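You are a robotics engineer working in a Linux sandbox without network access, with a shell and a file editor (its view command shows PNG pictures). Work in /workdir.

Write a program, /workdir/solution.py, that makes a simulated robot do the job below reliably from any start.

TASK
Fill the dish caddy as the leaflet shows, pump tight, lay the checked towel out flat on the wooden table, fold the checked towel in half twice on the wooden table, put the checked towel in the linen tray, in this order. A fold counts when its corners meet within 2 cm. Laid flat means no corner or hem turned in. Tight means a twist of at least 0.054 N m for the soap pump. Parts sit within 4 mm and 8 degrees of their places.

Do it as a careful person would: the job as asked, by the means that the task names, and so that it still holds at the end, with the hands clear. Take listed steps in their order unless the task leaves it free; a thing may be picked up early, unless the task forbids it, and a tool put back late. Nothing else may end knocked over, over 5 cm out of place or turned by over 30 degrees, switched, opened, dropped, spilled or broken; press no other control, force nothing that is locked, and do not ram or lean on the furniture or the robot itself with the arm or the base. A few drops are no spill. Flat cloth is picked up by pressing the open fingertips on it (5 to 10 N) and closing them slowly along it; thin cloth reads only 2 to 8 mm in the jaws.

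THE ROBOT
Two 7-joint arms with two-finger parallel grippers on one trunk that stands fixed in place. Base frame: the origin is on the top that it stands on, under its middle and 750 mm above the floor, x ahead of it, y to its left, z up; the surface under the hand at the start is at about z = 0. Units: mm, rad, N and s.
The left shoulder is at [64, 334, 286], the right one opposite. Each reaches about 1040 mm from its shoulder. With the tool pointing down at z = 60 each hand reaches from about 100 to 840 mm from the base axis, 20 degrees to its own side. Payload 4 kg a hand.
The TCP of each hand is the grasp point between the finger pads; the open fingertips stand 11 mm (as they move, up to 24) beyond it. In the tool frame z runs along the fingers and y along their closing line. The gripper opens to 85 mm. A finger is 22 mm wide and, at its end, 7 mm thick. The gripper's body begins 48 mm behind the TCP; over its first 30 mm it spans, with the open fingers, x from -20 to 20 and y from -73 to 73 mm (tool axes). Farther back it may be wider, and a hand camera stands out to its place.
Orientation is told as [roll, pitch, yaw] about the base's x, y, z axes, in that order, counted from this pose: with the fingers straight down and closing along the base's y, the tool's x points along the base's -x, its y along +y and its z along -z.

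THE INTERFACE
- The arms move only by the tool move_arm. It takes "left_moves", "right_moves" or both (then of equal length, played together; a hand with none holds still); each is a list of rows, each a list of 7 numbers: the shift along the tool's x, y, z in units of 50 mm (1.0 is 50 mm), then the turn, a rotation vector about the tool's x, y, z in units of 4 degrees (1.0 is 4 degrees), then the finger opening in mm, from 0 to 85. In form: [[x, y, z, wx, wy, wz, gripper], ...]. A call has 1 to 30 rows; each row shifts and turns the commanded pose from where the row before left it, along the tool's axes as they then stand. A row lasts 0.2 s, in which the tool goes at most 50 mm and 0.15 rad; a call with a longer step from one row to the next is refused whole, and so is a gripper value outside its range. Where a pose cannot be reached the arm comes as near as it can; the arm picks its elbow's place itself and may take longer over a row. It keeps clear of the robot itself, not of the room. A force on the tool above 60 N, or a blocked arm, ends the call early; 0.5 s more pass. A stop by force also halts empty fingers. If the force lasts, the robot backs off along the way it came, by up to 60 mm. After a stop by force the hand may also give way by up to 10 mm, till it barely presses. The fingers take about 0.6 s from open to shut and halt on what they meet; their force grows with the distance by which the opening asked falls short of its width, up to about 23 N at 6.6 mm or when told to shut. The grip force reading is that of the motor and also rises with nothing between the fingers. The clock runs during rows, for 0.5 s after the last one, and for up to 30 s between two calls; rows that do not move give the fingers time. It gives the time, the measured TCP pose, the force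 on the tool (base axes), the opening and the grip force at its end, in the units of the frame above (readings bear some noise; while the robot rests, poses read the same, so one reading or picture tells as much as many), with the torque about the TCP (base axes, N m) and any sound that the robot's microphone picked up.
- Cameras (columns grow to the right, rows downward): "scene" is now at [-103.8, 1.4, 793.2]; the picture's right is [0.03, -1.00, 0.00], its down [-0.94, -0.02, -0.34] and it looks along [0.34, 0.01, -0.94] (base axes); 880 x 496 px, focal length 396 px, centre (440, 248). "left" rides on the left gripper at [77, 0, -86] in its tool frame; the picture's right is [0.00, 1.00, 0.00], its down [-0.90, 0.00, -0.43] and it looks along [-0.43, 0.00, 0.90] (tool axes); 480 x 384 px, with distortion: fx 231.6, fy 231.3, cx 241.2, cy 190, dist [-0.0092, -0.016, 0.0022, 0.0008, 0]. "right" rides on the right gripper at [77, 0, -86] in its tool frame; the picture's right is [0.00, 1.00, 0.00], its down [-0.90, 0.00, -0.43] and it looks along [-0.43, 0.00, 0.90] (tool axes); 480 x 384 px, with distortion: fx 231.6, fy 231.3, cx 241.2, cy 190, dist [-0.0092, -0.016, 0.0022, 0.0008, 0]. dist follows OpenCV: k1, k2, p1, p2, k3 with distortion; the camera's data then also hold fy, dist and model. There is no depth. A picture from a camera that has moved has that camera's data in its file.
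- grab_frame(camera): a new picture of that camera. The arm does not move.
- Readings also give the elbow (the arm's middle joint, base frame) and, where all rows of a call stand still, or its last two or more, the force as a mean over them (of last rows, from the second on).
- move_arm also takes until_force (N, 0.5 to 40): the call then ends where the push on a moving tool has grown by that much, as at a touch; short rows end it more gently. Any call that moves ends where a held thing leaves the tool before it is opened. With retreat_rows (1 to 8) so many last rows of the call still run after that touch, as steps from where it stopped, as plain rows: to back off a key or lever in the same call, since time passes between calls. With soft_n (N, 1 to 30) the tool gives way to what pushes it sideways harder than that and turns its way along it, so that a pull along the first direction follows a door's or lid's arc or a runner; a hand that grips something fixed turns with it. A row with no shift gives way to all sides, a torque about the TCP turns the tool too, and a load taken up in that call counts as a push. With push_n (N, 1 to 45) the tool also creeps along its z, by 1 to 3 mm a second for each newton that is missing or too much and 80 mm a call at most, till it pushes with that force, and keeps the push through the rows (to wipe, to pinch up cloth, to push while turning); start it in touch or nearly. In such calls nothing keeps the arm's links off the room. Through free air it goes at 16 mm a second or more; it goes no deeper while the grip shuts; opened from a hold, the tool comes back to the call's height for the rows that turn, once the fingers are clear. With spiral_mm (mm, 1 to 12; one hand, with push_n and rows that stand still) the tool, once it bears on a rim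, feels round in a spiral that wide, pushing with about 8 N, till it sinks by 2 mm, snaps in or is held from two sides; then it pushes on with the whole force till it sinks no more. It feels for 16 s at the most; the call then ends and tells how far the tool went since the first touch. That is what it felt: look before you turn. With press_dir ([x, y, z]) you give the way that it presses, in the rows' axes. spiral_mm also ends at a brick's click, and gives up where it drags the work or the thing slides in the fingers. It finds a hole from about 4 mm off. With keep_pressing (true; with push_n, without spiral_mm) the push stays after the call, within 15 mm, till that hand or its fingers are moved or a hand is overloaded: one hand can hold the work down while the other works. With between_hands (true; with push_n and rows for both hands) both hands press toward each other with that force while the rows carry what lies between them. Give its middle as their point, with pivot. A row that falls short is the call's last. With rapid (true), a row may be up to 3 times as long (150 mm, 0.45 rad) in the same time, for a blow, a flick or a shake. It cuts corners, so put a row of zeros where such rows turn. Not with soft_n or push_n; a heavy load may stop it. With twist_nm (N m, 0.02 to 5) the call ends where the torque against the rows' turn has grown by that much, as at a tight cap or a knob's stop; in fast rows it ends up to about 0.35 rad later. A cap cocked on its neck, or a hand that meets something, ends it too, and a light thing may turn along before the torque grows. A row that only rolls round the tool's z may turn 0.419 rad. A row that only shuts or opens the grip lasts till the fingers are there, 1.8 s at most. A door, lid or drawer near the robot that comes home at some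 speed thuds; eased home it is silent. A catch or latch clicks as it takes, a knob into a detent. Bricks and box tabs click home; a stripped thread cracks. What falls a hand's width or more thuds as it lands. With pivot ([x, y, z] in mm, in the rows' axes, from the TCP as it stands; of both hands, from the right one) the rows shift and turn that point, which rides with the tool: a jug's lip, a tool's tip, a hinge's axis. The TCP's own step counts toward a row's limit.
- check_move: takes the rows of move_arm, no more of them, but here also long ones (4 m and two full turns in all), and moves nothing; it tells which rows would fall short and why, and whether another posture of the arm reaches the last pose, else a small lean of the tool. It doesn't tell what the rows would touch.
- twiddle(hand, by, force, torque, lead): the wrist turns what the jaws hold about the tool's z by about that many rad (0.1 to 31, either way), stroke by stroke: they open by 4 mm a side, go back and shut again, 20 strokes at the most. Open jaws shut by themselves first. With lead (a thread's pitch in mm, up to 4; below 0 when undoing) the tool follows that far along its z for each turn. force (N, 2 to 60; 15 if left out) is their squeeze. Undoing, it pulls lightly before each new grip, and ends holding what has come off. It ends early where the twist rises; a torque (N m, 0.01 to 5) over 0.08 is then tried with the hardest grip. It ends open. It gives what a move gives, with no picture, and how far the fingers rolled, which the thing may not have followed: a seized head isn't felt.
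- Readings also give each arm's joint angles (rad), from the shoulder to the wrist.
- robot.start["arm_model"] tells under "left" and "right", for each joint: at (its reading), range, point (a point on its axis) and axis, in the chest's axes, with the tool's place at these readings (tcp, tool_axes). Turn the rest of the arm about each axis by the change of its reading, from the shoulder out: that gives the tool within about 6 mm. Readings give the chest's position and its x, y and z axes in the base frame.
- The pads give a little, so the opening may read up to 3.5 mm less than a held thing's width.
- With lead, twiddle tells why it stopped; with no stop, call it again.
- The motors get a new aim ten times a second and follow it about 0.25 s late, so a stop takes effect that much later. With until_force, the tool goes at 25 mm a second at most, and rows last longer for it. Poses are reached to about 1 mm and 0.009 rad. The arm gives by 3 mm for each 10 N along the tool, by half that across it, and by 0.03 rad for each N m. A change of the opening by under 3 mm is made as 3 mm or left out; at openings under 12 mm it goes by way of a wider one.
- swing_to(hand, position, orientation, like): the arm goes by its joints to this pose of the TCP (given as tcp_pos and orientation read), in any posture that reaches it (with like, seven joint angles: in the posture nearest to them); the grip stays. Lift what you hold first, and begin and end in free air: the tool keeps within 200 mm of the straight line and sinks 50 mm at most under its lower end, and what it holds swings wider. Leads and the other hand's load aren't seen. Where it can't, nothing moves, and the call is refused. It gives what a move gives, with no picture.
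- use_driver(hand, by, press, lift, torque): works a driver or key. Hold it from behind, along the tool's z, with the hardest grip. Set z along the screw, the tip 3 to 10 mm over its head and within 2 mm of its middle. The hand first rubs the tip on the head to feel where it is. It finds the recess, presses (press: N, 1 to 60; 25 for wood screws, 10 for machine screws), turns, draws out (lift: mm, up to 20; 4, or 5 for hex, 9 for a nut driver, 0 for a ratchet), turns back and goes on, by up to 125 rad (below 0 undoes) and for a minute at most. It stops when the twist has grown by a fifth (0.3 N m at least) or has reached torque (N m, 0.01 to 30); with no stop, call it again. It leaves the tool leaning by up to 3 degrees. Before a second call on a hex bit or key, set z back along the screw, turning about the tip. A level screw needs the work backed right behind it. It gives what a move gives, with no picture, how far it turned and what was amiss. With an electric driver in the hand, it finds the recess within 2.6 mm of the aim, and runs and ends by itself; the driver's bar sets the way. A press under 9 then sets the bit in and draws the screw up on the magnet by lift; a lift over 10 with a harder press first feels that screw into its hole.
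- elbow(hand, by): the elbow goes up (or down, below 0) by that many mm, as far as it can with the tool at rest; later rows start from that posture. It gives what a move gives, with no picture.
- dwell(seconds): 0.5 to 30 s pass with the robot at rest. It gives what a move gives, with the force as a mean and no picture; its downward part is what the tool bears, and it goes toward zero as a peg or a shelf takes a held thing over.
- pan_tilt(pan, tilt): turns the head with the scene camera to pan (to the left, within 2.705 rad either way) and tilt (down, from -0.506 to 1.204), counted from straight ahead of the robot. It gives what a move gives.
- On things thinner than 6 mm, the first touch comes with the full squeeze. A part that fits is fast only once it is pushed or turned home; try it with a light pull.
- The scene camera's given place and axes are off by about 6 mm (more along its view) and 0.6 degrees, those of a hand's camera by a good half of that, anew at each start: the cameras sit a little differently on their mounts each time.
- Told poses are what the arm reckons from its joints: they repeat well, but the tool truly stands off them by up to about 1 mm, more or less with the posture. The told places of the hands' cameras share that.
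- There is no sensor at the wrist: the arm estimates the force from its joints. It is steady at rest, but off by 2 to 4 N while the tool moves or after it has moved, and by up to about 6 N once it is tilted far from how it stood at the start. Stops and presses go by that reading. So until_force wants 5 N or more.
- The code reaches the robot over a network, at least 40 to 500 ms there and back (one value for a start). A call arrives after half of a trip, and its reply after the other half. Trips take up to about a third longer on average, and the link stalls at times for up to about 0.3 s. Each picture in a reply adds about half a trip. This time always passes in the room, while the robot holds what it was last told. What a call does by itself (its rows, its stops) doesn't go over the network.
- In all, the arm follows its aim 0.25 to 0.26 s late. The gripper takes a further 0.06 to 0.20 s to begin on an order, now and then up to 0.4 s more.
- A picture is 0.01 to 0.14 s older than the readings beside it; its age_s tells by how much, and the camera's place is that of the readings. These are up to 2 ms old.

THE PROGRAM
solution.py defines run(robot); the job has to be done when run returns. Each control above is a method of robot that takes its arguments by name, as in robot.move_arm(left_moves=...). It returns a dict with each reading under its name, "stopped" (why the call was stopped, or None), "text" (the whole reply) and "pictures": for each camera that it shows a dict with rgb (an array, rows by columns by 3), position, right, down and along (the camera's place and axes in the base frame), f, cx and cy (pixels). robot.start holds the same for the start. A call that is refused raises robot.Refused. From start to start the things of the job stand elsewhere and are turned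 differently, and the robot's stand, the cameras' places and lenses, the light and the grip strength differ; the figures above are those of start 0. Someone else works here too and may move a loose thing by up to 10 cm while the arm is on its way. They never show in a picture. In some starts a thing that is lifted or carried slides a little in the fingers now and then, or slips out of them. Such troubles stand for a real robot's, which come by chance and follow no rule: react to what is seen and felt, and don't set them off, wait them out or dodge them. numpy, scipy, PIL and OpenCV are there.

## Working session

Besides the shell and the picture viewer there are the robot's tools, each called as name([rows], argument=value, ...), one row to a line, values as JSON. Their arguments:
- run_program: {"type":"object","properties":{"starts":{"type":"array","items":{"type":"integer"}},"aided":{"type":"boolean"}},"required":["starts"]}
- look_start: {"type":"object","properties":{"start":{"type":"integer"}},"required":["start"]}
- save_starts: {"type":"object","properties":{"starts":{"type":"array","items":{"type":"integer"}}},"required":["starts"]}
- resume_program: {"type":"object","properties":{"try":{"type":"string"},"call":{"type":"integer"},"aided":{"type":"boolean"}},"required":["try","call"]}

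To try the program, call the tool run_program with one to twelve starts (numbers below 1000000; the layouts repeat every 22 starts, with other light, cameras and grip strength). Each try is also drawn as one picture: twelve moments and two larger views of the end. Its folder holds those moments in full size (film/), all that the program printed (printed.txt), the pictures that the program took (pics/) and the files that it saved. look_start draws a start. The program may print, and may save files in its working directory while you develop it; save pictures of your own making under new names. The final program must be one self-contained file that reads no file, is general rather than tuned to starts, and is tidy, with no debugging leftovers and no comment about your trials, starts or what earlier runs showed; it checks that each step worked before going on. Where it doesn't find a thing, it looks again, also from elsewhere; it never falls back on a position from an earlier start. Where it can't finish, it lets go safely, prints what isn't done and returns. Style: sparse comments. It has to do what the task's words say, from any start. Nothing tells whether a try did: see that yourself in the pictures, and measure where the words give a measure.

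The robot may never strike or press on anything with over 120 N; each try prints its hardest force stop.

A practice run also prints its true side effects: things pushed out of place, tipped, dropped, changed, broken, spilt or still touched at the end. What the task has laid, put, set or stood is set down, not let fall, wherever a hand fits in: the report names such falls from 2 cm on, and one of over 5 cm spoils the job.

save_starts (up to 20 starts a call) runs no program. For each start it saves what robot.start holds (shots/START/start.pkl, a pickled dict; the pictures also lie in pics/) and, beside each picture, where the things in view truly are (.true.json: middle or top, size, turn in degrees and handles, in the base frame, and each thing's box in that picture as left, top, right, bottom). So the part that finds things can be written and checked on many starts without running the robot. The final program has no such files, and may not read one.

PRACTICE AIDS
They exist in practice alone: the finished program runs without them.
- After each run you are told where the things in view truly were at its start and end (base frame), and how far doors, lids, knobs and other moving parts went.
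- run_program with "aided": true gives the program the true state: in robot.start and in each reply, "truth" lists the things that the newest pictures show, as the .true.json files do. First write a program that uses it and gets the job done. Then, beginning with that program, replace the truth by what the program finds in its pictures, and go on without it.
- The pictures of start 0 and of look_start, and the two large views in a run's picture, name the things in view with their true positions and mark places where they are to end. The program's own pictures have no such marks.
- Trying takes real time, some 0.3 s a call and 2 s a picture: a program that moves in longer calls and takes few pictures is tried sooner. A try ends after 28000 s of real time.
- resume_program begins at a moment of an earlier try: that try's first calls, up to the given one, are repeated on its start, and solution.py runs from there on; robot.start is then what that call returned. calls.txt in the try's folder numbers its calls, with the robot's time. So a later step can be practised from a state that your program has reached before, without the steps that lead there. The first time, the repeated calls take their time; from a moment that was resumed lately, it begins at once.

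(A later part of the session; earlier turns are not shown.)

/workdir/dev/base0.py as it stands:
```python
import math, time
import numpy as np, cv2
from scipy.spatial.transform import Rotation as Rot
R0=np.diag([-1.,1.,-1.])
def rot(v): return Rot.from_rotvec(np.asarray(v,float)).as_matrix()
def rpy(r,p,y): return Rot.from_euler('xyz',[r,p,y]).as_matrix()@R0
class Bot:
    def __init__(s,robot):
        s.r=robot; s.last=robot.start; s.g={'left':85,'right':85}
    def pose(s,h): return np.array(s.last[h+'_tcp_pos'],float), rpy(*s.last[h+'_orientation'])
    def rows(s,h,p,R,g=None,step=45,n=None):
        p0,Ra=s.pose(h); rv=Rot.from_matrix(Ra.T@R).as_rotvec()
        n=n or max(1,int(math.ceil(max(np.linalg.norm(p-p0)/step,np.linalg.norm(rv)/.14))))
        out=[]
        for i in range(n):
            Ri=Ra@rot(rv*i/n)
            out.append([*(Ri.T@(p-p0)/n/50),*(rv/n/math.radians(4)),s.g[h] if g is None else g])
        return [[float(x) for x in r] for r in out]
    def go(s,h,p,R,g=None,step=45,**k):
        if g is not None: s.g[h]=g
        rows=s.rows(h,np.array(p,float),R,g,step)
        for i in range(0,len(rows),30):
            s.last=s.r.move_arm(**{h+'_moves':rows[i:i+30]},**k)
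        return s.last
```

View /workdir/out/a.png

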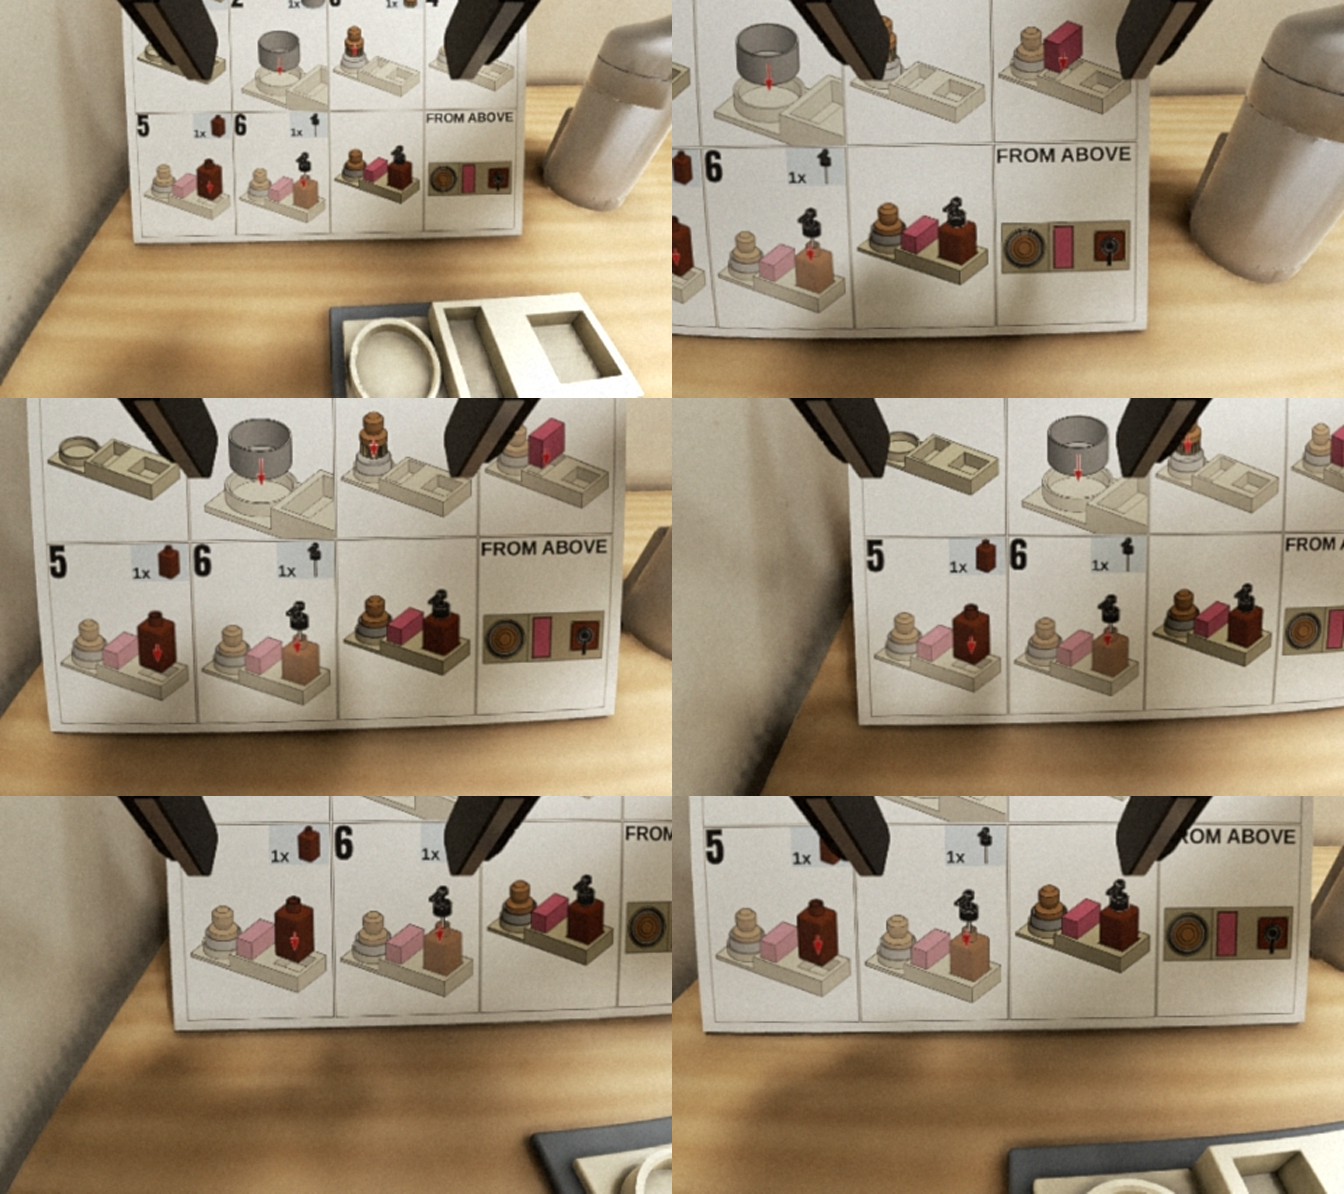

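```bash
cd /workdir; cat dev/base0.py > solution.py; cat >> solution.py <<'E'
def run(robot):
    b=Bot(robot)
    def sh(r): print(r['right_tcp_pos'],r['right_orientation'],r['right_joint angles'],r['right_elbow'],r['stopped'],[l for l in r['text'].split('\n') if 'reach' in l])
    r=b.go('right',[400,-520,330],rpy(0,0,0))
    for p,o in (([420,-500,110],(0,0,0)),([480,-640,100],(0,0,0)),([520,-540,130],(0,0,0)),([360,-590,160],(0,0,0)),([275,-560,130],(0,0,0))):
        b.go('right',[p[0],p[1],170],rpy(*o))
        b.go('right',p,rpy(*o)); robot.grab_frame(camera='right')
        b.go('right',[p[0],p[1],170],rpy(*o))
    r=b.go('right',[380,-640,330],rpy(0,0,1.5)); sh(r)
    r=b.go('right',[350,-660,330],rpy(0,0,3.1)); sh(r)
    r=b.go('right',[200,-670,330],rpy(0,-0.7,3.1)); sh(r)
    r=robot.grab_frame(camera='right')
    r=b.go('right',[110,-670,330],rpy(0,-0.7,3.1)); sh(r)
    r=robot.grab_frame(camera='right')
    r=b.go('right',[130,-540,150],rpy(0,-0.7,3.1)); sh(r)
    r=robot.grab_frame(camera='right')
    r=b.go('right',[250,-670,260],rpy(0,-0.55,3.1)); sh(r)
E
```

```text
(no output)
```

run_program(starts=[0])

```text
start 0: the program ran to its end; ended at 37 s after 30 calls; force stops 0; side effects: none; picture: runs/006_start0/film.png
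truly, at the start (base frame, mm): drip cup middle [484.0, -642.0, 23.0], turned -109.0 degrees; palm brush middle [516.0, -540.0, 41.0], turned -167.0 degrees; dish sponge middle [353.0, -680.0, 32.0], turned -57.0 degrees; soap flask middle [346.0, -587.0, 57.0], turned 87.0 degrees; soap pump middle [433.0, -488.0, 20.0], turned -148.0 degrees; checked towel middle [363.0, -236.0, 21.0], its own corners [[432.0, -297.0, 1.0], [440.0, -201.0, 21.0], [220.0, -204.0, 1.0], [291.0, -288.0, 1.0]], 20% lying open; wooden table top [165.0, -230.0, 0.0], turned -90.0 degrees; towel tray top [382.0, 102.0, 4.0], turned 89.0 degrees; linen tray middle [382.0, 102.0, 14.0], turned 89.0 degrees; caddy board middle [365.0, -560.0, 35.0], turned 90.0 degrees; dish caddy middle [260.0, -560.0, 22.0], turned 90.0 degrees
truly, at the end (base frame, mm): drip cup middle [484.0, -642.0, 23.0], turned -109.0 degrees; palm brush middle [516.0, -540.0, 41.0], turned -167.0 degrees; dish sponge middle [353.0, -680.0, 32.0], turned -57.0 degrees; soap flask middle [346.0, -587.0, 57.0], turned 87.0 degrees; soap pump middle [433.0, -488.0, 20.0], turned -148.0 degrees; checked towel middle [363.0, -236.0, 21.0], its own corners [[432.0, -297.0, 1.0], [440.0, -201.0, 21.0], [220.0, -204.0, 1.0], [291.0, -288.0, 1.0]], 20% lying open; wooden table top [165.0, -230.0, 0.0], turned -90.0 degrees; towel tray top [382.0, 102.0, 4.0], turned 89.0 degrees; caddy leaflet middle [35.0, -664.0, 133.0], turned 89.0 degrees; dish caddy middle [260.0, -560.0, 22.0], turned 90.0 degrees; linen tray middle [382.0, 102.0, 14.0], turned 89.0 degrees; caddy board middle [365.0, -560.0, 35.0], turned 90.0 degrees
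[380.2, -639.6, 328.8] [0.003, -0.003, 1.501] [-0.401, 0.347, 0.541, 1.403, -0.176, 1.445, -0.702] [191.8, -393.0, 679.9] None []
[351.1, -660.5, 330.4] [0.0, -0.004, 3.103] [-0.67, 0.314, 0.255, 1.412, -0.075, 1.428, 0.887] [159.1, -416.0, 685.8] None []
[199.0, -669.6, 329.8] [0.003, -0.693, 3.096] [-0.585, 0.461, 0.342, 1.436, 0.375, 1.724, 0.855] [214.0, -438.7, 661.9] None []
[111.3, -669.9, 330.0] [0.0, -0.709, 3.1] [-0.67, 0.342, 0.379, 1.63, 0.463, 1.599, 0.93] [169.1, -424.0, 681.1] None []
[130.8, -538.7, 149.6] [0.0, -0.705, 3.101] [-0.471, 0.483, 0.276, 2.159, 0.349, 1.101, 0.457] [233.0, -424.0, 658.2] None []
[248.2, -671.8, 261.4] [0.003, -0.543, 3.098] [-0.611, 0.51, 0.279, 1.489, 0.262, 1.534, 0.778] [226.0, -453.1, 651.9] None []
```

```bash
cd /workdir; python3 -c "
import cv2,glob,numpy as np
f=sorted(glob.glob('runs/006_start0/pics/*_right.png'))[1:]
ims=[cv2.resize(cv2.imread(x)[::-1,::-1][100:],None,fx=1.5,fy=1.5,interpolation=cv2.INTER_CUBIC) for x in f]
cv2.imwrite('out/a.png',np.vstack([np.hstack(ims[i:i+2]) for i in (0,2,4,6)]))
"
```

```text
(no output)
```

View /workdir/out/a.png

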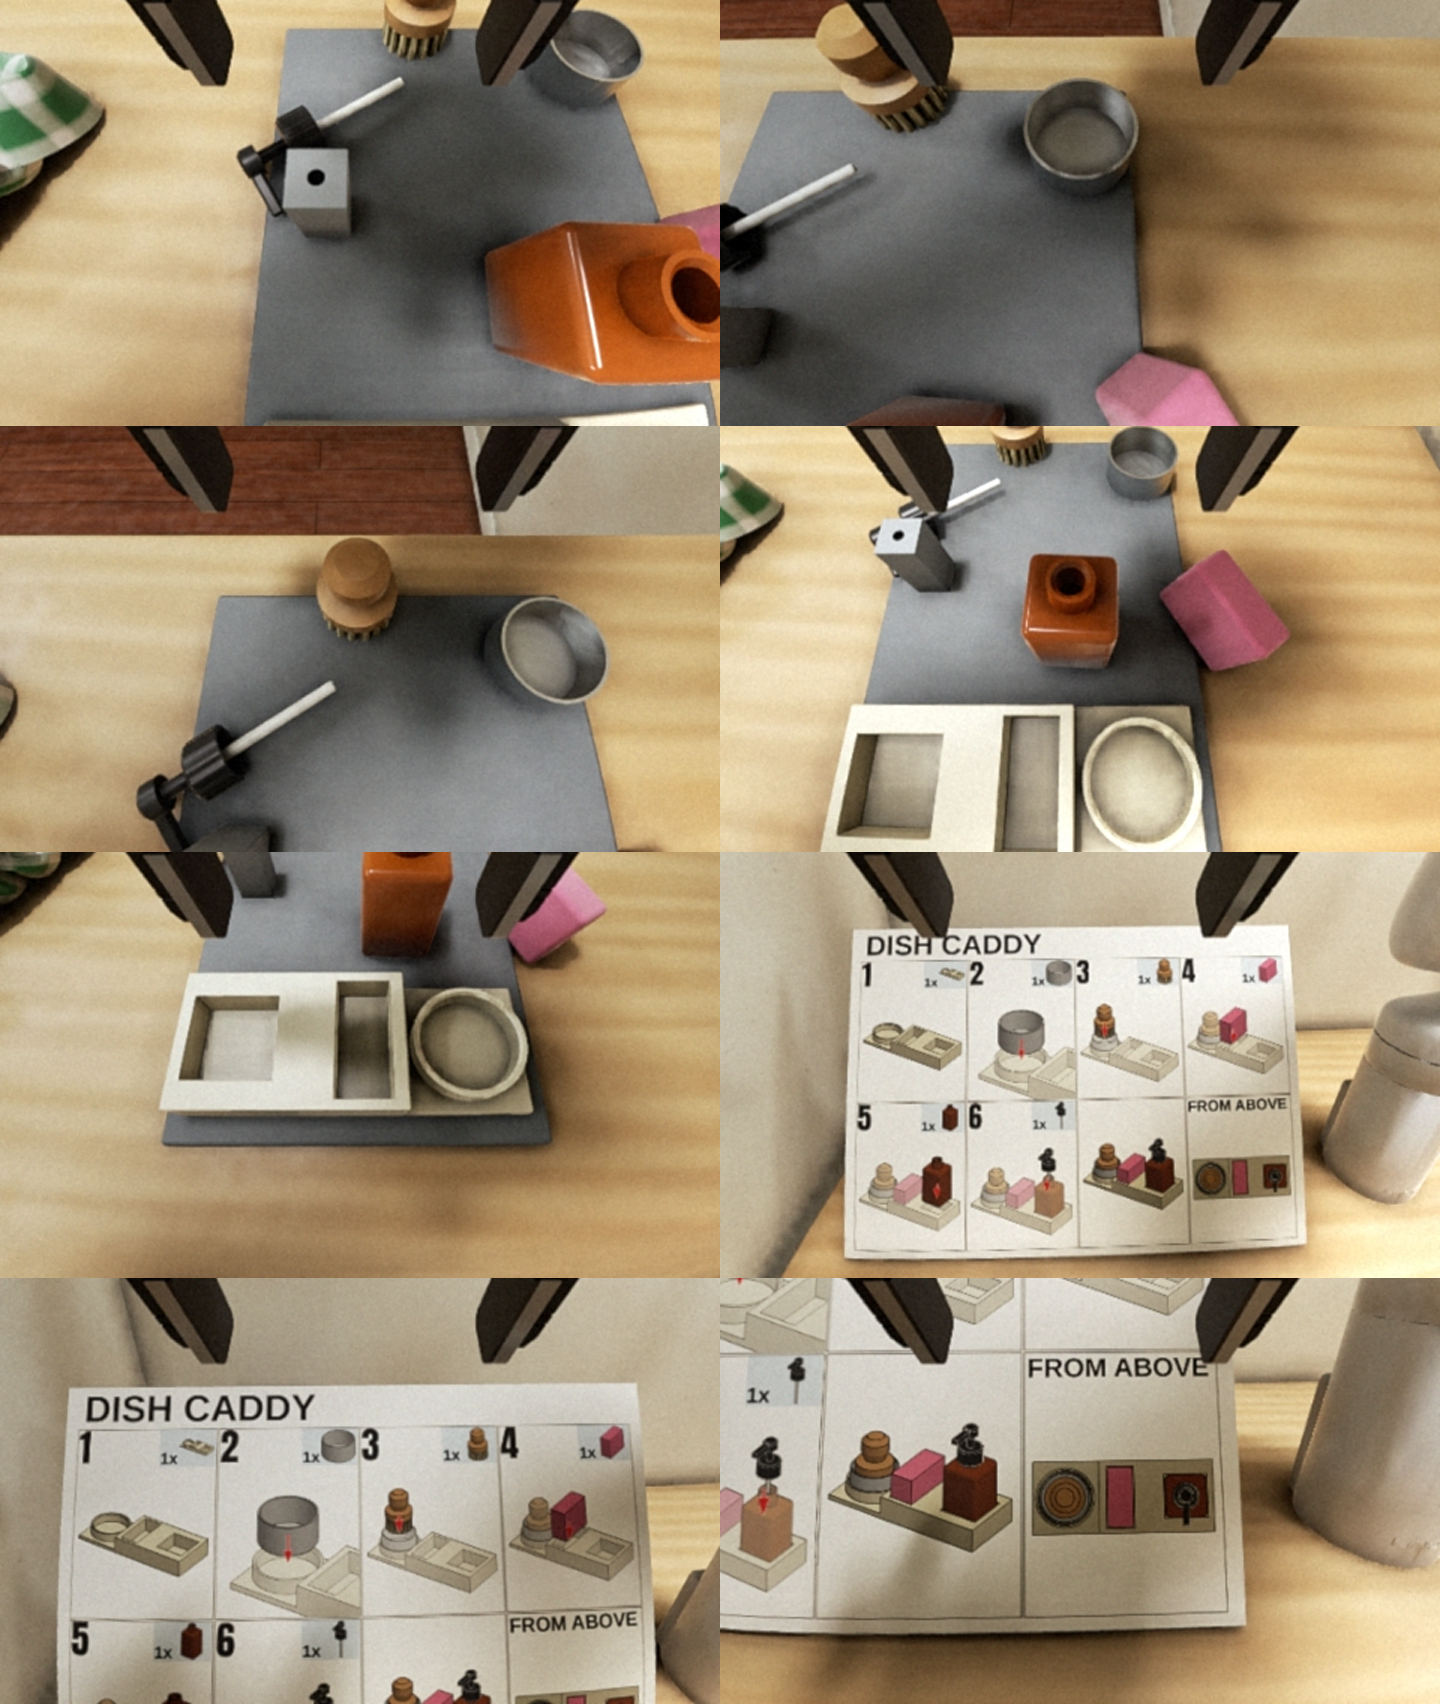

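```bash
cd /workdir; cat > dev/core.py <<'E'
import math

import cv2
import numpy as np
from scipy import ndimage, optimize
from scipy.spatial.transform import Rotation

UP = np.array([0.0, 0.0, 1.0])
POINTING_DOWN = np.diag([-1.0, 1.0, -1.0])
HANDS = ("left", "right")
OPEN = 85.0


class Failed(Exception):
    """A step did not work."""


# ---------------------------------------------------------------- geometry

def vec(*a):
    return np.array(a, float)


def norm(v):
    return float(np.linalg.norm(v))


def unit(v):
    return np.asarray(v, float) / max(norm(v), 1e-9)


def rot(v):
    return Rotation.from_rotvec(np.asarray(v, float)).as_matrix()


def rotvec(R):
    return Rotation.from_matrix(R).as_rotvec()


def rz(a):
    c, s = math.cos(a), math.sin(a)
    return np.array([[c, -s, 0], [s, c, 0], [0, 0, 1.0]])


def heading(v):
    return math.atan2(v[1], v[0])


def flat(a):
    return vec(math.cos(a), math.sin(a), 0)


def wrap(a, period=2 * math.pi):
    return (a + period / 2) % period - period / 2


def at_height(p, z):
    return vec(p[0], p[1], z)


def down(yaw=0.0, lean=0.0):
    """Tool axes: fingers down, their tips leaning by `lean` toward the heading `yaw`."""
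    return rz(yaw) @ rot([0, -lean, 0]) @ POINTING_DOWN


# ---------------------------------------------------------------- the robot

class Arm:
    """Kinematics of one arm."""

    def __init__(self, model, chest):
        self.zero = np.array(model["at"])
        self.limit = np.array(model["range"])
        self.point = np.array(model["point"]) + chest
        self.axis = np.array([unit(a) for a in model["axis"]])
        self.tcp = np.array(model["tcp"]) + chest
        self.axes = np.array(model["tool_axes"]).T

    def forward(self, q):
        turns = Rotation.from_rotvec(self.axis * (q - self.zero)[:, None]).as_matrix()
        R, t, points, axes = np.eye(3), np.zeros(3), [], []
        for p, a, T in zip(self.point, self.axis, turns):
            points.append(R @ p + t)
            axes.append(R @ a)
            t = R @ (p - T @ p) + t
            R = R @ T
        return R @ self.tcp + t, R @ self.axes, np.array(points), np.array(axes)

    def follow(self, q, p, R, steps=8):
        """The joint angles nearest to q that reach the pose, and the miss in mm."""
        miss = 1e9
        for _ in range(steps):
            tp, tR, points, axes = self.forward(q)
            err = np.r_[p - tp, 300 * rotvec(R @ tR.T)]
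            miss = norm(err)
            if miss < 0.5:
                break
            J = np.vstack([np.cross(axes, tp - points).T, 300 * axes.T])
            step = J.T @ np.linalg.solve(J @ J.T + 100 * np.eye(6), err)
            q = q + step * min(1, 0.5 / max(norm(step), 1e-9))
        return q, miss

    def margin(self, q):
        return float(np.min(np.minimum(q - self.limit[:, 0], self.limit[:, 1] - q)))


class View:
    """A picture with its camera."""

    def __init__(self, picture):
        self.rgb = np.ascontiguousarray(picture["rgb"])
        self.h, self.w = self.rgb.shape[:2]
        self.pos = np.array(picture["position"], float)
        u, _, vt = np.linalg.svd(np.array([picture[k] for k in ("right", "down", "along")], float).T)
        self.R = u @ vt
        self.f = vec(picture["f"], picture.get("fy", picture["f"]))
        self.c = vec(picture["cx"], picture["cy"]) - 0.5
        self.dist = np.array(picture.get("dist", np.zeros(5)), float)

    def distort(self, n):
        k1, k2, p1, p2, k3 = self.dist
        x, y = n[..., 0], n[..., 1]
        r2 = np.minimum(x * x + y * y, 2.2)
        k = 1 + r2 * (k1 + r2 * (k2 + r2 * k3))
        return np.stack([x * k + 2 * p1 * x * y + p2 * (r2 + 2 * x * x),
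                         y * k + 2 * p2 * x * y + p1 * (r2 + 2 * y * y)], -1)

    def project(self, P):
        c = (np.asarray(P, float) - self.pos) @ self.R
        return self.distort(c[..., :2] / np.maximum(c[..., 2:], 1.0)) * self.f + self.c

    def rays(self, uv):
        goal = (np.asarray(uv, float) - self.c) / self.f
        n = goal.copy()
        for _ in range(6):
            n += goal - self.distort(n)
        d = np.concatenate([n, np.ones(n.shape[:-1] + (1,))], -1) @ self.R.T
        return d / np.linalg.norm(d, axis=-1, keepdims=True)

    def on_plane(self, uv, z=0.0):
        d = self.rays(uv)
        return self.pos + d * (z - self.pos[2]) / np.minimum(d[..., 2:], -1e-3)


class Rig:
    """Moves the hands along poses and takes pictures."""

    def __init__(self, robot):
        self.robot = robot
        self.now = robot.start
        chest = np.array(robot.start["chest position"])
        self.arm = {h: Arm(robot.start["arm_model"][h], chest) for h in HANDS}
        self.grip = {h: OPEN for h in HANDS}

    def pos(self, hand):
        return np.array(self.now[hand + "_tcp_pos"], float)

    def axes(self, hand):
        return Rotation.from_euler("xyz", self.now[hand + "_orientation"]).as_matrix() @ POINTING_DOWN

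    def joints(self, hand):
        return np.array(self.now[hand + "_joint angles"], float)

    def width(self, hand):
        return self.now[hand + "_width"]

    def force(self, hand):
        return np.array(self.now[hand + "_wrist_force"], float)

    def call(self, name, **args):
        self.now = getattr(self.robot, name)(**args)
        return self.now["stopped"]

    def look(self, camera):
        reply = self.robot.grab_frame(camera=camera)
        return View(reply["pictures"][camera])
E
cat > dev/exp_move.py <<'E'
def rows_for(p0,R0,poses,grips):
    out=[]
    for (p,R),g in zip(poses,grips):
        out.append([*map(float,R0.T@(p-p0)/50),*map(float,rotvec(R0.T@R)/math.radians(4)),float(g)])
        p0,R0=p,R
    return out
def go(rig,goals,step=40,turn=.14,**kw):
    n=1
    for h,(p,R) in goals.items():
        n=max(n,math.ceil(max(norm(p-rig.pos(h))/step,norm(rotvec(rig.axes(h).T@R))/turn)))
    rows={}
    for h,(p,R) in goals.items():
        p0,R0=rig.pos(h),rig.axes(h); rv=rotvec(R0.T@R)
        rows[h]=rows_for(p0,R0,[(p0+(p-p0)*i/n,R0@rot(rv*i/n)) for i in range(1,n+1)],[rig.grip[h]]*n)
    for i in range(0,n,30):
        s=rig.call('move_arm',**{h+'_moves':r[i:i+30] for h,r in rows.items()},**kw)
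        if s: print('stopped',s); return s
def sh(rig,h,tag=''):
    r=rig.now
    print(tag,r['t'],r[h+'_tcp_pos'],r[h+'_orientation'],'F',r[h+'_wrist_force'],'w',r[h+'_width'],r[h+'_grip_force'],r['stopped'],[l for l in r['text'].split('\n') if 'reach' in l or 'sound' in l or 'heard' in l])
def towel(rig,cam='scene'):
    r=rig.robot.grab_frame(camera=cam)
    for t in r.get('truth',[]):
        if t['name']=='checked towel':
            print('towel',t['own_corners'],t['lies_open'],t['top_z']); return t
E
cat dev/core.py dev/exp_move.py > solution.py; cat >> solution.py <<'E'
def run(robot):
    import time
    rig=Rig(robot); h='right'
    print(robot.start['truth'] if not isinstance(robot.start['truth'],list) else 'list')
    go(rig,{'left':(vec(350,300,300),down(0)),'right':(vec(340,-230,200),down(0))}); sh(rig,h)
    rig.look('right')
    for i in range(3):
        rig.call('move_arm',right_moves=[[0,0,0,0,0,0,85]]); sh(rig,h,'zero')
    for i in range(4):
        rig.call('move_arm',right_moves=[[0.02,0,0,0,0,0,85]]); sh(rig,h,'1mm')
    for i in range(4):
        go(rig,{h:(vec(340,-230,200),down(0))}); sh(rig,h,'back')
    t=towel(rig)
    c=vec(*t['own_corners'][2]); c[0]+=15;c[1]-=5
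    rig.grip[h]=50
    go(rig,{h:(at_height(c,80),down(0))}); rig.look(h)
    go(rig,{h:(at_height(c,35),down(0))}); sh(rig,h)
    t0=time.time()
    go(rig,{h:(at_height(c,5),down(0))},until_force=6); sh(rig,h,'touch')
    rig.call('move_arm',right_moves=[[0,0,0,0,0,0,g] for g in (50,50,45,40,35,30,25,20,15,10,5,0,0,0)],push_n=7); sh(rig,h,'pinch'); print(rig.now['text'])
    rig.grip[h]=0
    rig.look(h)
    go(rig,{h:(at_height(c,100),down(0))},step=20); sh(rig,h,'lift'); rig.look(h)
    go(rig,{h:(vec(330,-220,480),down(0))},step=25); sh(rig,h,'lift'); rig.look(h); towel(rig)
    go(rig,{'left':(vec(330,200,250),down(-1.57,1.0))}); sh(rig,'left'); towel(rig,'left')
    print(time.time()-t0)
E
```

```text
(no output)
```

run_program(starts=[0], aided=true)

```text
start 0: the program ran to its end; ended at 33 s after 27 calls; force stops 0; side effects: none; picture: runs/007_start0/film.png
truly, at the start (base frame, mm): drip cup middle [484.0, -642.0, 23.0], turned -109.0 degrees; palm brush middle [516.0, -540.0, 41.0], turned -167.0 degrees; dish sponge middle [353.0, -680.0, 32.0], turned -57.0 degrees; soap flask middle [346.0, -587.0, 57.0], turned 87.0 degrees; soap pump middle [433.0, -488.0, 20.0], turned -148.0 degrees; checked towel middle [363.0, -236.0, 21.0], its own corners [[432.0, -297.0, 1.0], [440.0, -201.0, 21.0], [220.0, -204.0, 1.0], [291.0, -288.0, 1.0]], 20% lying open; wooden table top [165.0, -230.0, 0.0], turned -90.0 degrees; towel tray top [382.0, 102.0, 4.0], turned 89.0 degrees; linen tray middle [382.0, 102.0, 14.0], turned 89.0 degrees; caddy board middle [365.0, -560.0, 35.0], turned 90.0 degrees; dish caddy middle [260.0, -560.0, 22.0], turned 90.0 degrees
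truly, at the end (base frame, mm): drip cup middle [484.0, -642.0, 23.0], turned -109.0 degrees; palm brush middle [516.0, -540.0, 41.0], turned -167.0 degrees; dish sponge middle [353.0, -680.0, 32.0], turned -57.0 degrees; soap flask middle [346.0, -587.0, 57.0], turned 87.0 degrees; soap pump middle [433.0, -488.0, 20.0], turned -148.0 degrees; checked towel middle [363.0, -236.0, 21.0], its own corners [[432.0, -297.0, 1.0], [440.0, -201.0, 21.0], [220.0, -204.0, 1.0], [291.0, -288.0, 1.0]], 20% lying open; wooden table top [165.0, -230.0, 0.0], turned -90.0 degrees; towel tray top [382.0, 102.0, 4.0], turned 89.0 degrees; linen tray middle [382.0, 102.0, 14.0], turned 89.0 degrees
 None []
towel [[432.0, -297.0, 1.0], [440.0, -201.0, 21.0], [220.0, -204.0, 1.0], [291.0, -288.0, 1.0]] 0.2 67.0
 18.5 [247.6, -210.9, 92.6] [0.003, -0.002, -0.002] F [2.1, -1.6, 0.4] w 50.4 0.1 None ['right hand out of reach, approached as far as the arm can: row 1 (row 1: joint 4, 7 at its end (1 is at the shoulder); short by 28.0 mm and 0.0 rad)']
touch 19.4 [248.3, -210.1, 90.3] [0.002, -0.002, 0.0] F [1.6, -1.9, 0.4] w 50.4 0.0 None ['right hand out of reach, approached as far as the arm can: row 1 (row 1: joint 4, 7 at its end (1 is at the shoulder); short by 28.0 mm and 0.0 rad)']
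pinch 20.9 [249.6, -210.0, 87.4] [0.002, -0.002, 0.0] F [1.1, -0.5, 1.2] w 45.3 0.0 None ['right hand out of reach, approached as far as the arm can: row 3 (row 3: joint 4, 7 at its end (1 is at the shoulder); short by 0.0 mm and 0.0 rad)']
t: 20.9
left_tcp_pos: [350.6, 300.1, 300.0]
left_orientation: [0.0, 0.0, 0.0]
left_wrist_force: [1.3, -1.9, -0.3]
left_mean force: [1.41, -1.88, -0.3]
left_wrist_torque: [0.13, 0.11, 0.0]
left_width: 85.2
left_grip_force: 0.1
left_joint angles: [0.208, -0.019, 0.108, 1.904, 0.002, 1.257, 3.042]
left_elbow: [54.1, 336.9, 707.1]
right_tcp_pos: [249.6, -210.0, 87.4]
right_orientation: [0.002, -0.002, 0.0]
right_wrist_force: [1.1, -0.5, 1.2]
right_mean force: [1.22, -0.56, 0.97]
right_wrist_torque: [0.09, 0.12, -0.04]
right_width: 45.3
right_grip_force: 0.0
right_joint angles: [1.18, 0.323, 0.778, 2.531, -0.564, 0.435, -3.051]
right_elbow: [119.0, -205.1, 683.2]
right hand out of reach, approached as far as the arm can: row 3 (row 3: joint 4, 7 at its end (1 is at the shoulder); short by 0.0 mm and 0.0 rad)
right joints allow a turn about the tool's z of: [0.0, -6.283]
chest position: [0.0, -0.0, 285.9]
chest axes: [[1.0, 0.0, 0.0], [0.0, 1.0, 0.0], [0.0, 0.0, 1.0]]
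head pan, tilt: [0.026, 1.222]
lift 22.6 [249.5, -209.2, 87.6] [0.003, -0.002, 0.0] F [1.8, -0.6, 1.3] w 0.0 16.7 None ['right hand out of reach, approached as far as the arm can: row 1 (row 1: joint 4, 7 at its end (1 is at the shoulder); short by 20.0 mm and 0.0 rad)']
lift 27.2 [329.9, -221.4, 480.4] [0.002, -0.002, -0.002] F [3.0, 0.8, 0.2] w 0.0 17.2 None []
towel [[432.0, -297.0, 1.0], [440.0, -201.0, 21.0], [220.0, -204.0, 1.0], [291.0, -288.0, 1.0]] 0.2 67.0
 32.8 [329.4, 200.5, 250.4] [-0.007, -1.002, -1.56] F [-0.9, -0.8, -2.7] w 85.2 0.0 None []
towel [[432.0, -297.0, 1.0], [440.0, -201.0, 21.0], [220.0, -204.0, 1.0], [291.0, -288.0, 1.0]] 0.2 67.0
14.33761191368103
```

```bash
cd /workdir; cat > dev/mont.py <<'E'
import cv2,glob,sys,os,numpy as np
# usage: mont.py run pattern first last [cols] [scale]
d=sorted(glob.glob('runs/*'))[-1] if sys.argv[1]=='last' else glob.glob(f'runs/{sys.argv[1]}*')[0]
f=sorted(glob.glob(d+'/'+sys.argv[2]))
a,b=int(sys.argv[3]),int(sys.argv[4]); f=f[a:b] if b else f[a:]
cols=int(sys.argv[5]) if len(sys.argv)>5 else 3; sc=float(sys.argv[6]) if len(sys.argv)>6 else 1
ims=[]
for x in f:
    im=cv2.imread(x)
    if im.shape[:2]==(496,880): im=im[20:404,280:760]
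    elif im.shape[:2]==(384,480) and ('left' in x or 'right' in x): im=im[::-1,::-1]
    im=cv2.resize(np.ascontiguousarray(im),None,fx=sc,fy=sc,interpolation=cv2.INTER_AREA if sc<1 else cv2.INTER_CUBIC)
    cv2.putText(im,os.path.basename(x)[:-4],(4,14),0,.45,(0,255,255),1); ims.append(im)
H=max(i.shape[0] for i in ims);W=max(i.shape[1] for i in ims)
ims=[np.pad(i,((0,H-i.shape[0]),(0,W-i.shape[1]),(0,0))) for i in ims]
while len(ims)%cols: ims.append(ims[0]*0)
cv2.imwrite('out/a.png',np.vstack([np.hstack(ims[i:i+cols]) for i in range(0,len(ims),cols)]))
print(d,len(f))
E
python3 dev/mont.py last 'pics/*.png' 3 0; head -20 runs/007*/printed.txt
```

```text
runs/007_start0 8
list
 3.7 [340.5, -229.9, 199.6] [0.0, 0.0, 0.0] F [1.8, -1.2, 0.7] w 85.2 0.1 None []
zero 5.0 [340.6, -230.0, 199.6] [0.0, 0.0, 0.0] F [1.8, -1.3, 0.7] w 85.2 0.1 None []
zero 6.0 [340.5, -230.0, 199.7] [0.0, 0.0, 0.0] F [1.9, -1.2, 0.7] w 85.2 0.0 None []
zero 6.9 [340.5, -230.0, 199.6] [0.0, 0.0, 0.0] F [1.8, -1.2, 0.6] w 85.2 0.1 None []
1mm 7.8 [339.5, -229.9, 199.4] [-0.002, -0.002, 0.001] F [2.3, -1.9, 0.2] w 85.2 0.0 None []
1mm 8.7 [338.4, -230.1, 199.6] [0.0, 0.0, 0.0] F [2.7, -0.3, 1.2] w 85.2 0.0 None []
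1mm 9.6 [337.2, -230.0, 199.4] [-0.002, 0.0, 0.0] F [2.3, -1.4, -0.2] w 85.2 0.1 None []
1mm 10.5 [336.5, -230.2, 199.5] [0.0, 0.0, 0.0] F [2.5, -0.5, -0.7] w 85.2 0.1 None []
back 11.4 [340.2, -229.7, 200.4] [-0.002, 0.0, 0.0] F [1.2, 1.0, 1.2] w 85.2 0.1 None []
back 12.3 [340.0, -229.7, 200.4] [0.0, 0.0, 0.0] F [0.6, 1.3, 2.9] w 85.2 0.1 None []
back 13.2 [340.0, -230.2, 199.2] [-0.002, 0.0, 0.0] F [0.8, 1.2, 1.5] w 85.2 0.0 None []
back 14.2 [339.8, -229.8, 200.3] [-0.002, 0.0, 0.0] F [3.3, 1.1, 1.6] w 85.2 0.0 None []
towel [[432.0, -297.0, 1.0], [440.0, -201.0, 21.0], [220.0, -204.0, 1.0], [291.0, -288.0, 1.0]] 0.2 67.0
 18.5 [247.6, -210.9, 92.6] [0.003, -0.002, -0.002] F [2.1, -1.6, 0.4] w 50.4 0.1 None ['right hand out of reach, approached as far as the arm can: row 1 (row 1: joint 4, 7 at its end (1 is at the shoulder); short by 28.0 mm and 0.0 rad)']
touch 19.4 [248.3, -210.1, 90.3] [0.002, -0.002, 0.0] F [1.6, -1.9, 0.4] w 50.4 0.0 None ['right hand out of reach, approached as far as the arm can: row 1 (row 1: joint 4, 7 at its end (1 is at the shoulder); short by 28.0 mm and 0.0 rad)']
pinch 20.9 [249.6, -210.0, 87.4] [0.002, -0.002, 0.0] F [1.1, -0.5, 1.2] w 45.3 0.0 None ['right hand out of reach, approached as far as the arm can: row 3 (row 3: joint 4, 7 at its end (1 is at the shoulder); short by 0.0 mm and 0.0 rad)']
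t: 20.9
left_tcp_pos: [350.6, 300.1, 300.0]
left_orientation: [0.0, 0.0, 0.0]
```

View /workdir/out/a.png

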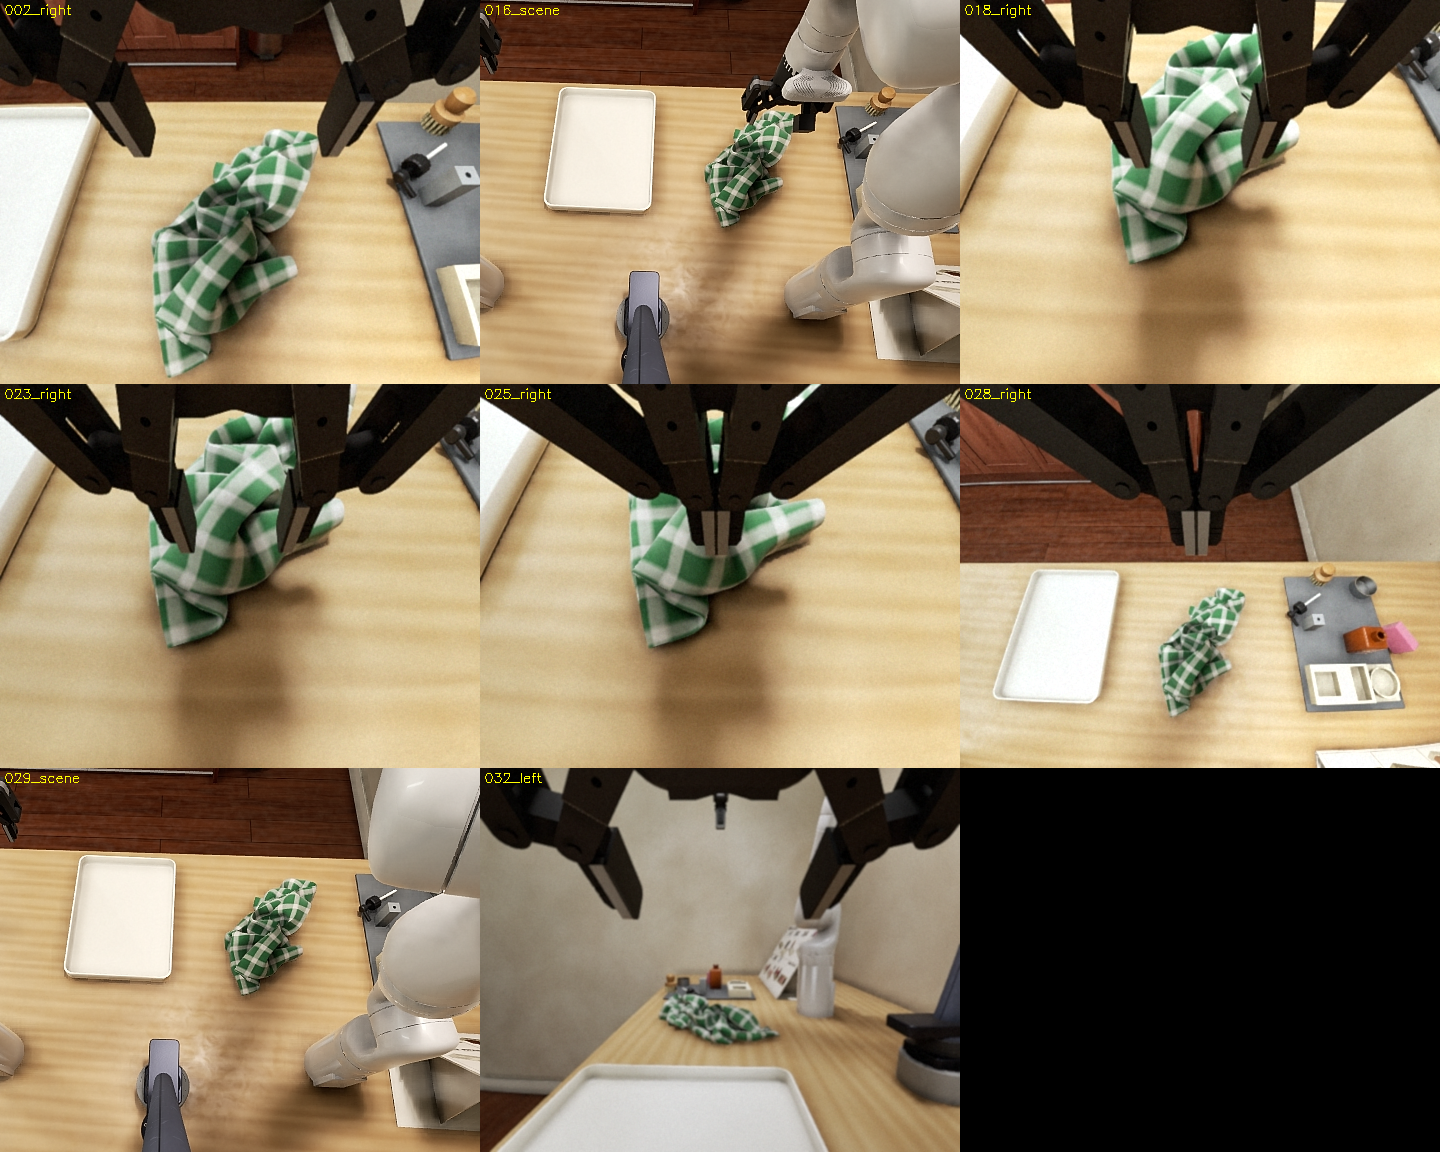

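```bash
cd /workdir; cat > dev/exp_move.py <<'E'
def rows_for(p0,R0,poses,grips):
    out=[]
    for (p,R),g in zip(poses,grips):
        out.append([*map(float,R0.T@(p-p0)/50),*map(float,rotvec(R0.T@R)/math.radians(4)),float(g)])
        p0,R0=p,R
    return out
def line(p0,R0,p,R,n,extra=0):
    rel=R@R0.T
    spin=math.atan2(rel[1,0]-rel[0,1],rel[0,0]+rel[1,1])
    rest=rotvec(rz(-spin)@rel)
    spin+=extra*2*math.pi
    return [(p0+(p-p0)*t,rz(spin*t)@rot(rest*t)@R0) for t in np.arange(1,n+1)/n],abs(spin)+norm(rest)
def route(rig,h,p,R):
    best=None
    for extra in (0,1,-1):
        poses,ang=line(rig.pos(h),rig.axes(h),p,R,1,extra)
        if ang>6.6: continue
        n=max(1,math.ceil(max(ang/.4,norm(p-rig.pos(h))/80)))
        q=rig.joints(h); worst=9
        for a,b in line(rig.pos(h),rig.axes(h),p,R,n,extra)[0]:
            q,miss=rig.arm[h].follow(q,a,b); worst=min(worst,rig.arm[h].margin(q))
        sc=min(worst,0.0)-0.001*ang
        if best is None or sc>best[0]: best=(sc,extra,ang)
    return best
def go(rig,goals,step=40,turn=.14,start=None,**kw):
    n=1; ex={}
    for h,(p,R) in goals.items():
        sc,ex[h],ang=route(rig,h,p,R)
        if sc<-0.02: print('tight',h,p,sc)
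        n=max(n,math.ceil(max(norm(p-rig.pos(h))/step,ang/turn)))
    rows={}
    for h,(p,R) in goals.items():
        p0,R0=start or (rig.pos(h),rig.axes(h))
        rows[h]=rows_for(p0,R0,line(p0,R0,p,R,n,ex[h])[0],[rig.grip[h]]*n)
    for i in range(0,n,30):
        s=rig.call('move_arm',**{h+'_moves':r[i:i+30] for h,r in rows.items()},**kw)
        if s: print('stopped',s); return s
def sh(rig,h,tag=''):
    r=rig.now
    print(tag,r['t'],r[h+'_tcp_pos'],r[h+'_orientation'],'F',r[h+'_wrist_force'],'w',r[h+'_width'],r[h+'_grip_force'],r['stopped'],[l for l in r['text'].split('\n') if 'reach' in l or 'sound' in l or 'heard' in l])
def towel(rig,cam='scene'):
    r=rig.robot.grab_frame(camera=cam)
    for t in r.get('truth',[]):
        if t['name']=='checked towel':
            c=np.array(t['own_corners']);print('towel',c.astype(int).tolist(),t['lies_open'],t['top_z'],np.linalg.norm(c-np.roll(c,1,0),axis=1).round()); return t
def pinch(rig,hs,w=50,push=7,rate=5):
    rig.call('move_arm',**{h+'_moves':[[0,0,0,0,0,0,float(g)] for g in [w,w,*np.arange(w-rate,0,-rate),0,0,0]] for h in hs},push_n=push)
    for h in hs: rig.grip[h]=0; sh(rig,h,'pinch')
E
cat dev/core.py dev/exp_move.py > solution.py; cat >> solution.py <<'E'
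def run(robot):
    import time
    rig=Rig(robot); h='right'
    rng=np.random.default_rng(0)
    prev=(rig.pos(h),rig.axes(h))
    for mode in ('own','meas'):
        errs=[]
        for i in range(7):
            p=vec(420,-450,280)+rng.uniform(-60,60,3); R=down(rng.uniform(.5,1.2),rng.uniform(-.2,.2))
            go(rig,{h:(p,R)},start=prev if mode=='own' else None); prev=(p,R)
            errs.append(np.r_[rig.pos(h)-p,1000*rotvec(rig.axes(h)@R.T)])
        print(mode); print(np.round(errs,1))
    go(rig,{h:(vec(420,-450,280),down(1))})
    h='left'
    t=towel(rig)
    c=vec(*t['own_corners'][2]); c[0]+=15;c[1]-=5
    rig.grip[h]=50; R=down(-1.57)
    go(rig,{h:(at_height(c,150),R)})
    go(rig,{h:(at_height(c,40),R)}); sh(rig,h); rig.look(h)
    t0=time.time()
    go(rig,{h:(at_height(c,5),R)},until_force=6); sh(rig,h,'touch')
    pinch(rig,[h])
    rig.look(h)
    go(rig,{h:(at_height(c,100),R)},step=20); sh(rig,h,'lift'); rig.look(h)
    go(rig,{h:(vec(330,-130,470),down(-1.57,.4))},step=25); sh(rig,h,'lift'); rig.look(h); towel(rig)
    go(rig,{'right':(vec(400,-400,280),down(1.57,1.3))}); sh(rig,'right'); towel(rig,'right')
    print(time.time()-t0)
E
```

```text
(no output)
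```

run_program(starts=[0], aided=true)

```text
start 0: the program ran to its end; ended at 57 s after 30 calls; force stops 0; side effects: green towel is still touched; picture: runs/008_start0/film.png
truly, at the start (base frame, mm): drip cup middle [484.0, -642.0, 23.0], turned -109.0 degrees; palm brush middle [516.0, -540.0, 41.0], turned -167.0 degrees; dish sponge middle [353.0, -680.0, 32.0], turned -57.0 degrees; soap flask middle [346.0, -587.0, 57.0], turned 87.0 degrees; soap pump middle [433.0, -488.0, 20.0], turned -148.0 degrees; checked towel middle [363.0, -236.0, 21.0], its own corners [[432.0, -297.0, 1.0], [440.0, -201.0, 21.0], [220.0, -204.0, 1.0], [291.0, -288.0, 1.0]], 20% lying open; wooden table top [165.0, -230.0, 0.0], turned -90.0 degrees; towel tray top [382.0, 102.0, 4.0], turned 89.0 degrees; linen tray middle [382.0, 102.0, 14.0], turned 89.0 degrees; caddy board middle [365.0, -560.0, 35.0], turned 90.0 degrees; dish caddy middle [260.0, -560.0, 22.0], turned 90.0 degrees
truly, at the end (base frame, mm): drip cup middle [484.0, -642.0, 23.0], turned -109.0 degrees; palm brush middle [516.0, -540.0, 41.0], turned -167.0 degrees; dish sponge middle [353.0, -680.0, 32.0], turned -57.0 degrees; soap flask middle [346.0, -587.0, 57.0], turned 87.0 degrees; soap pump middle [433.0, -488.0, 20.0], turned -148.0 degrees; checked towel middle [342.0, -158.0, 206.0], its own corners [[263.0, -222.0, 1.0], [449.0, -158.0, 1.0], [346.0, -154.0, 270.0], [282.0, -174.0, 429.0]], 15% lying open; wooden table top [165.0, -230.0, 0.0], turned -90.0 degrees; towel tray top [382.0, 102.0, 4.0], turned 89.0 degrees; caddy board middle [365.0, -560.0, 35.0], turned 90.0 degrees; dish caddy middle [260.0, -560.0, 22.0], turned 90.0 degrees
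own
[[ 0.4  0.1 -0.4  2.1  0.4 -3.3]
 [-0.2  0.5  0.5  0.5  2.2 -0.2]
 [-0.   0.1  0.2  1.8  0.9 -1.3]
 [-0.1  0.  -0.1 -1.9 -5.5  2.3]
 [-0.1  0.2  0.1  1.6  2.5  2.1]
 [ 0.3 -0.6 -0.6 -3.5  2.3  1.1]
 [ 0.4  0.4  0.5 -2.  -1.1 -1.1]]
meas
[[-0.4 -0.4 -0.   0.8 -0.4  0.2]
 [ 0.   0.3 -0.8  1.3  6.1 -3.8]
 [-0.  -0.3  0.2  1.6 -2.5  5.2]
 [ 0.  -0.2  0.9 -3.  -4.8 -1.7]
 [-0.   0.7 -0.5 -3.3  1.   1.9]
 [-0.  -0.  -0.5  5.5  4.6  2.2]
 [ 0.1 -0.3 -0.2 -3.7 -1.8 -3.9]]
towel [[432, -297, 1], [440, -201, 21], [220, -204, 1], [291, -288, 1]] 0.2 67.0 [141.  98. 221. 110.]
 33.7 [235.1, -208.7, 39.7] [0.0, -0.003, -1.567] F [-0.6, 0.4, 0.1] w 50.4 0.1 None []
stopped stopped in row 1 (left hand): the force on the tool changed by as much as was asked; the commanded pose now lies on the row's line, as far along as the tool got
touch 35.9 [235.4, -209.1, 23.6] [0.002, -0.005, -1.569] F [1.7, 0.9, -0.1] w 50.4 0.5 stopped in row 1 (left hand): the force on the tool changed by as much as was asked; the commanded pose now lies on the row's line, as far along as the tool got []
pinch 46.0 [236.5, -209.7, 26.6] [0.0, -0.004, -1.565] F [2.6, -1.1, 7.8] w 3.6 3.4 None []
lift 47.8 [233.1, -208.2, 95.5] [-0.002, 0.0, -1.576] F [3.1, -0.7, -0.8] w 2.4 22.3 None []
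lift 52.3 [330.5, -130.5, 469.7] [-0.002, -0.391, -1.568] F [1.1, 0.9, -0.4] w 2.4 23.0 None []
towel [[263, -222, 1], [449, -158, 1], [315, -169, 268], [283, -176, 427]] 0.15 465.0 [429. 197. 299. 162.]
 56.4 [399.8, -400.2, 281.0] [-0.014, -1.301, 1.588] F [1.1, 1.1, 2.4] w 85.2 0.1 None []
towel [[263, -222, 1], [449, -158, 1], [346, -155, 270], [282, -174, 429]] 0.15 466.0 [431. 197. 288. 172.]
90.06076884269714
```

```bash
cd /workdir; python3 dev/mont.py last 'pics/*.png' 4 0 3 0.8; head -8 runs/008*/printed.txt
```

```text
runs/008_start0 6
own
[[ 0.4  0.1 -0.4  2.1  0.4 -3.3]
 [-0.2  0.5  0.5  0.5  2.2 -0.2]
 [-0.   0.1  0.2  1.8  0.9 -1.3]
 [-0.1  0.  -0.1 -1.9 -5.5  2.3]
 [-0.1  0.2  0.1  1.6  2.5  2.1]
 [ 0.3 -0.6 -0.6 -3.5  2.3  1.1]
 [ 0.4  0.4  0.5 -2.  -1.1 -1.1]]
```

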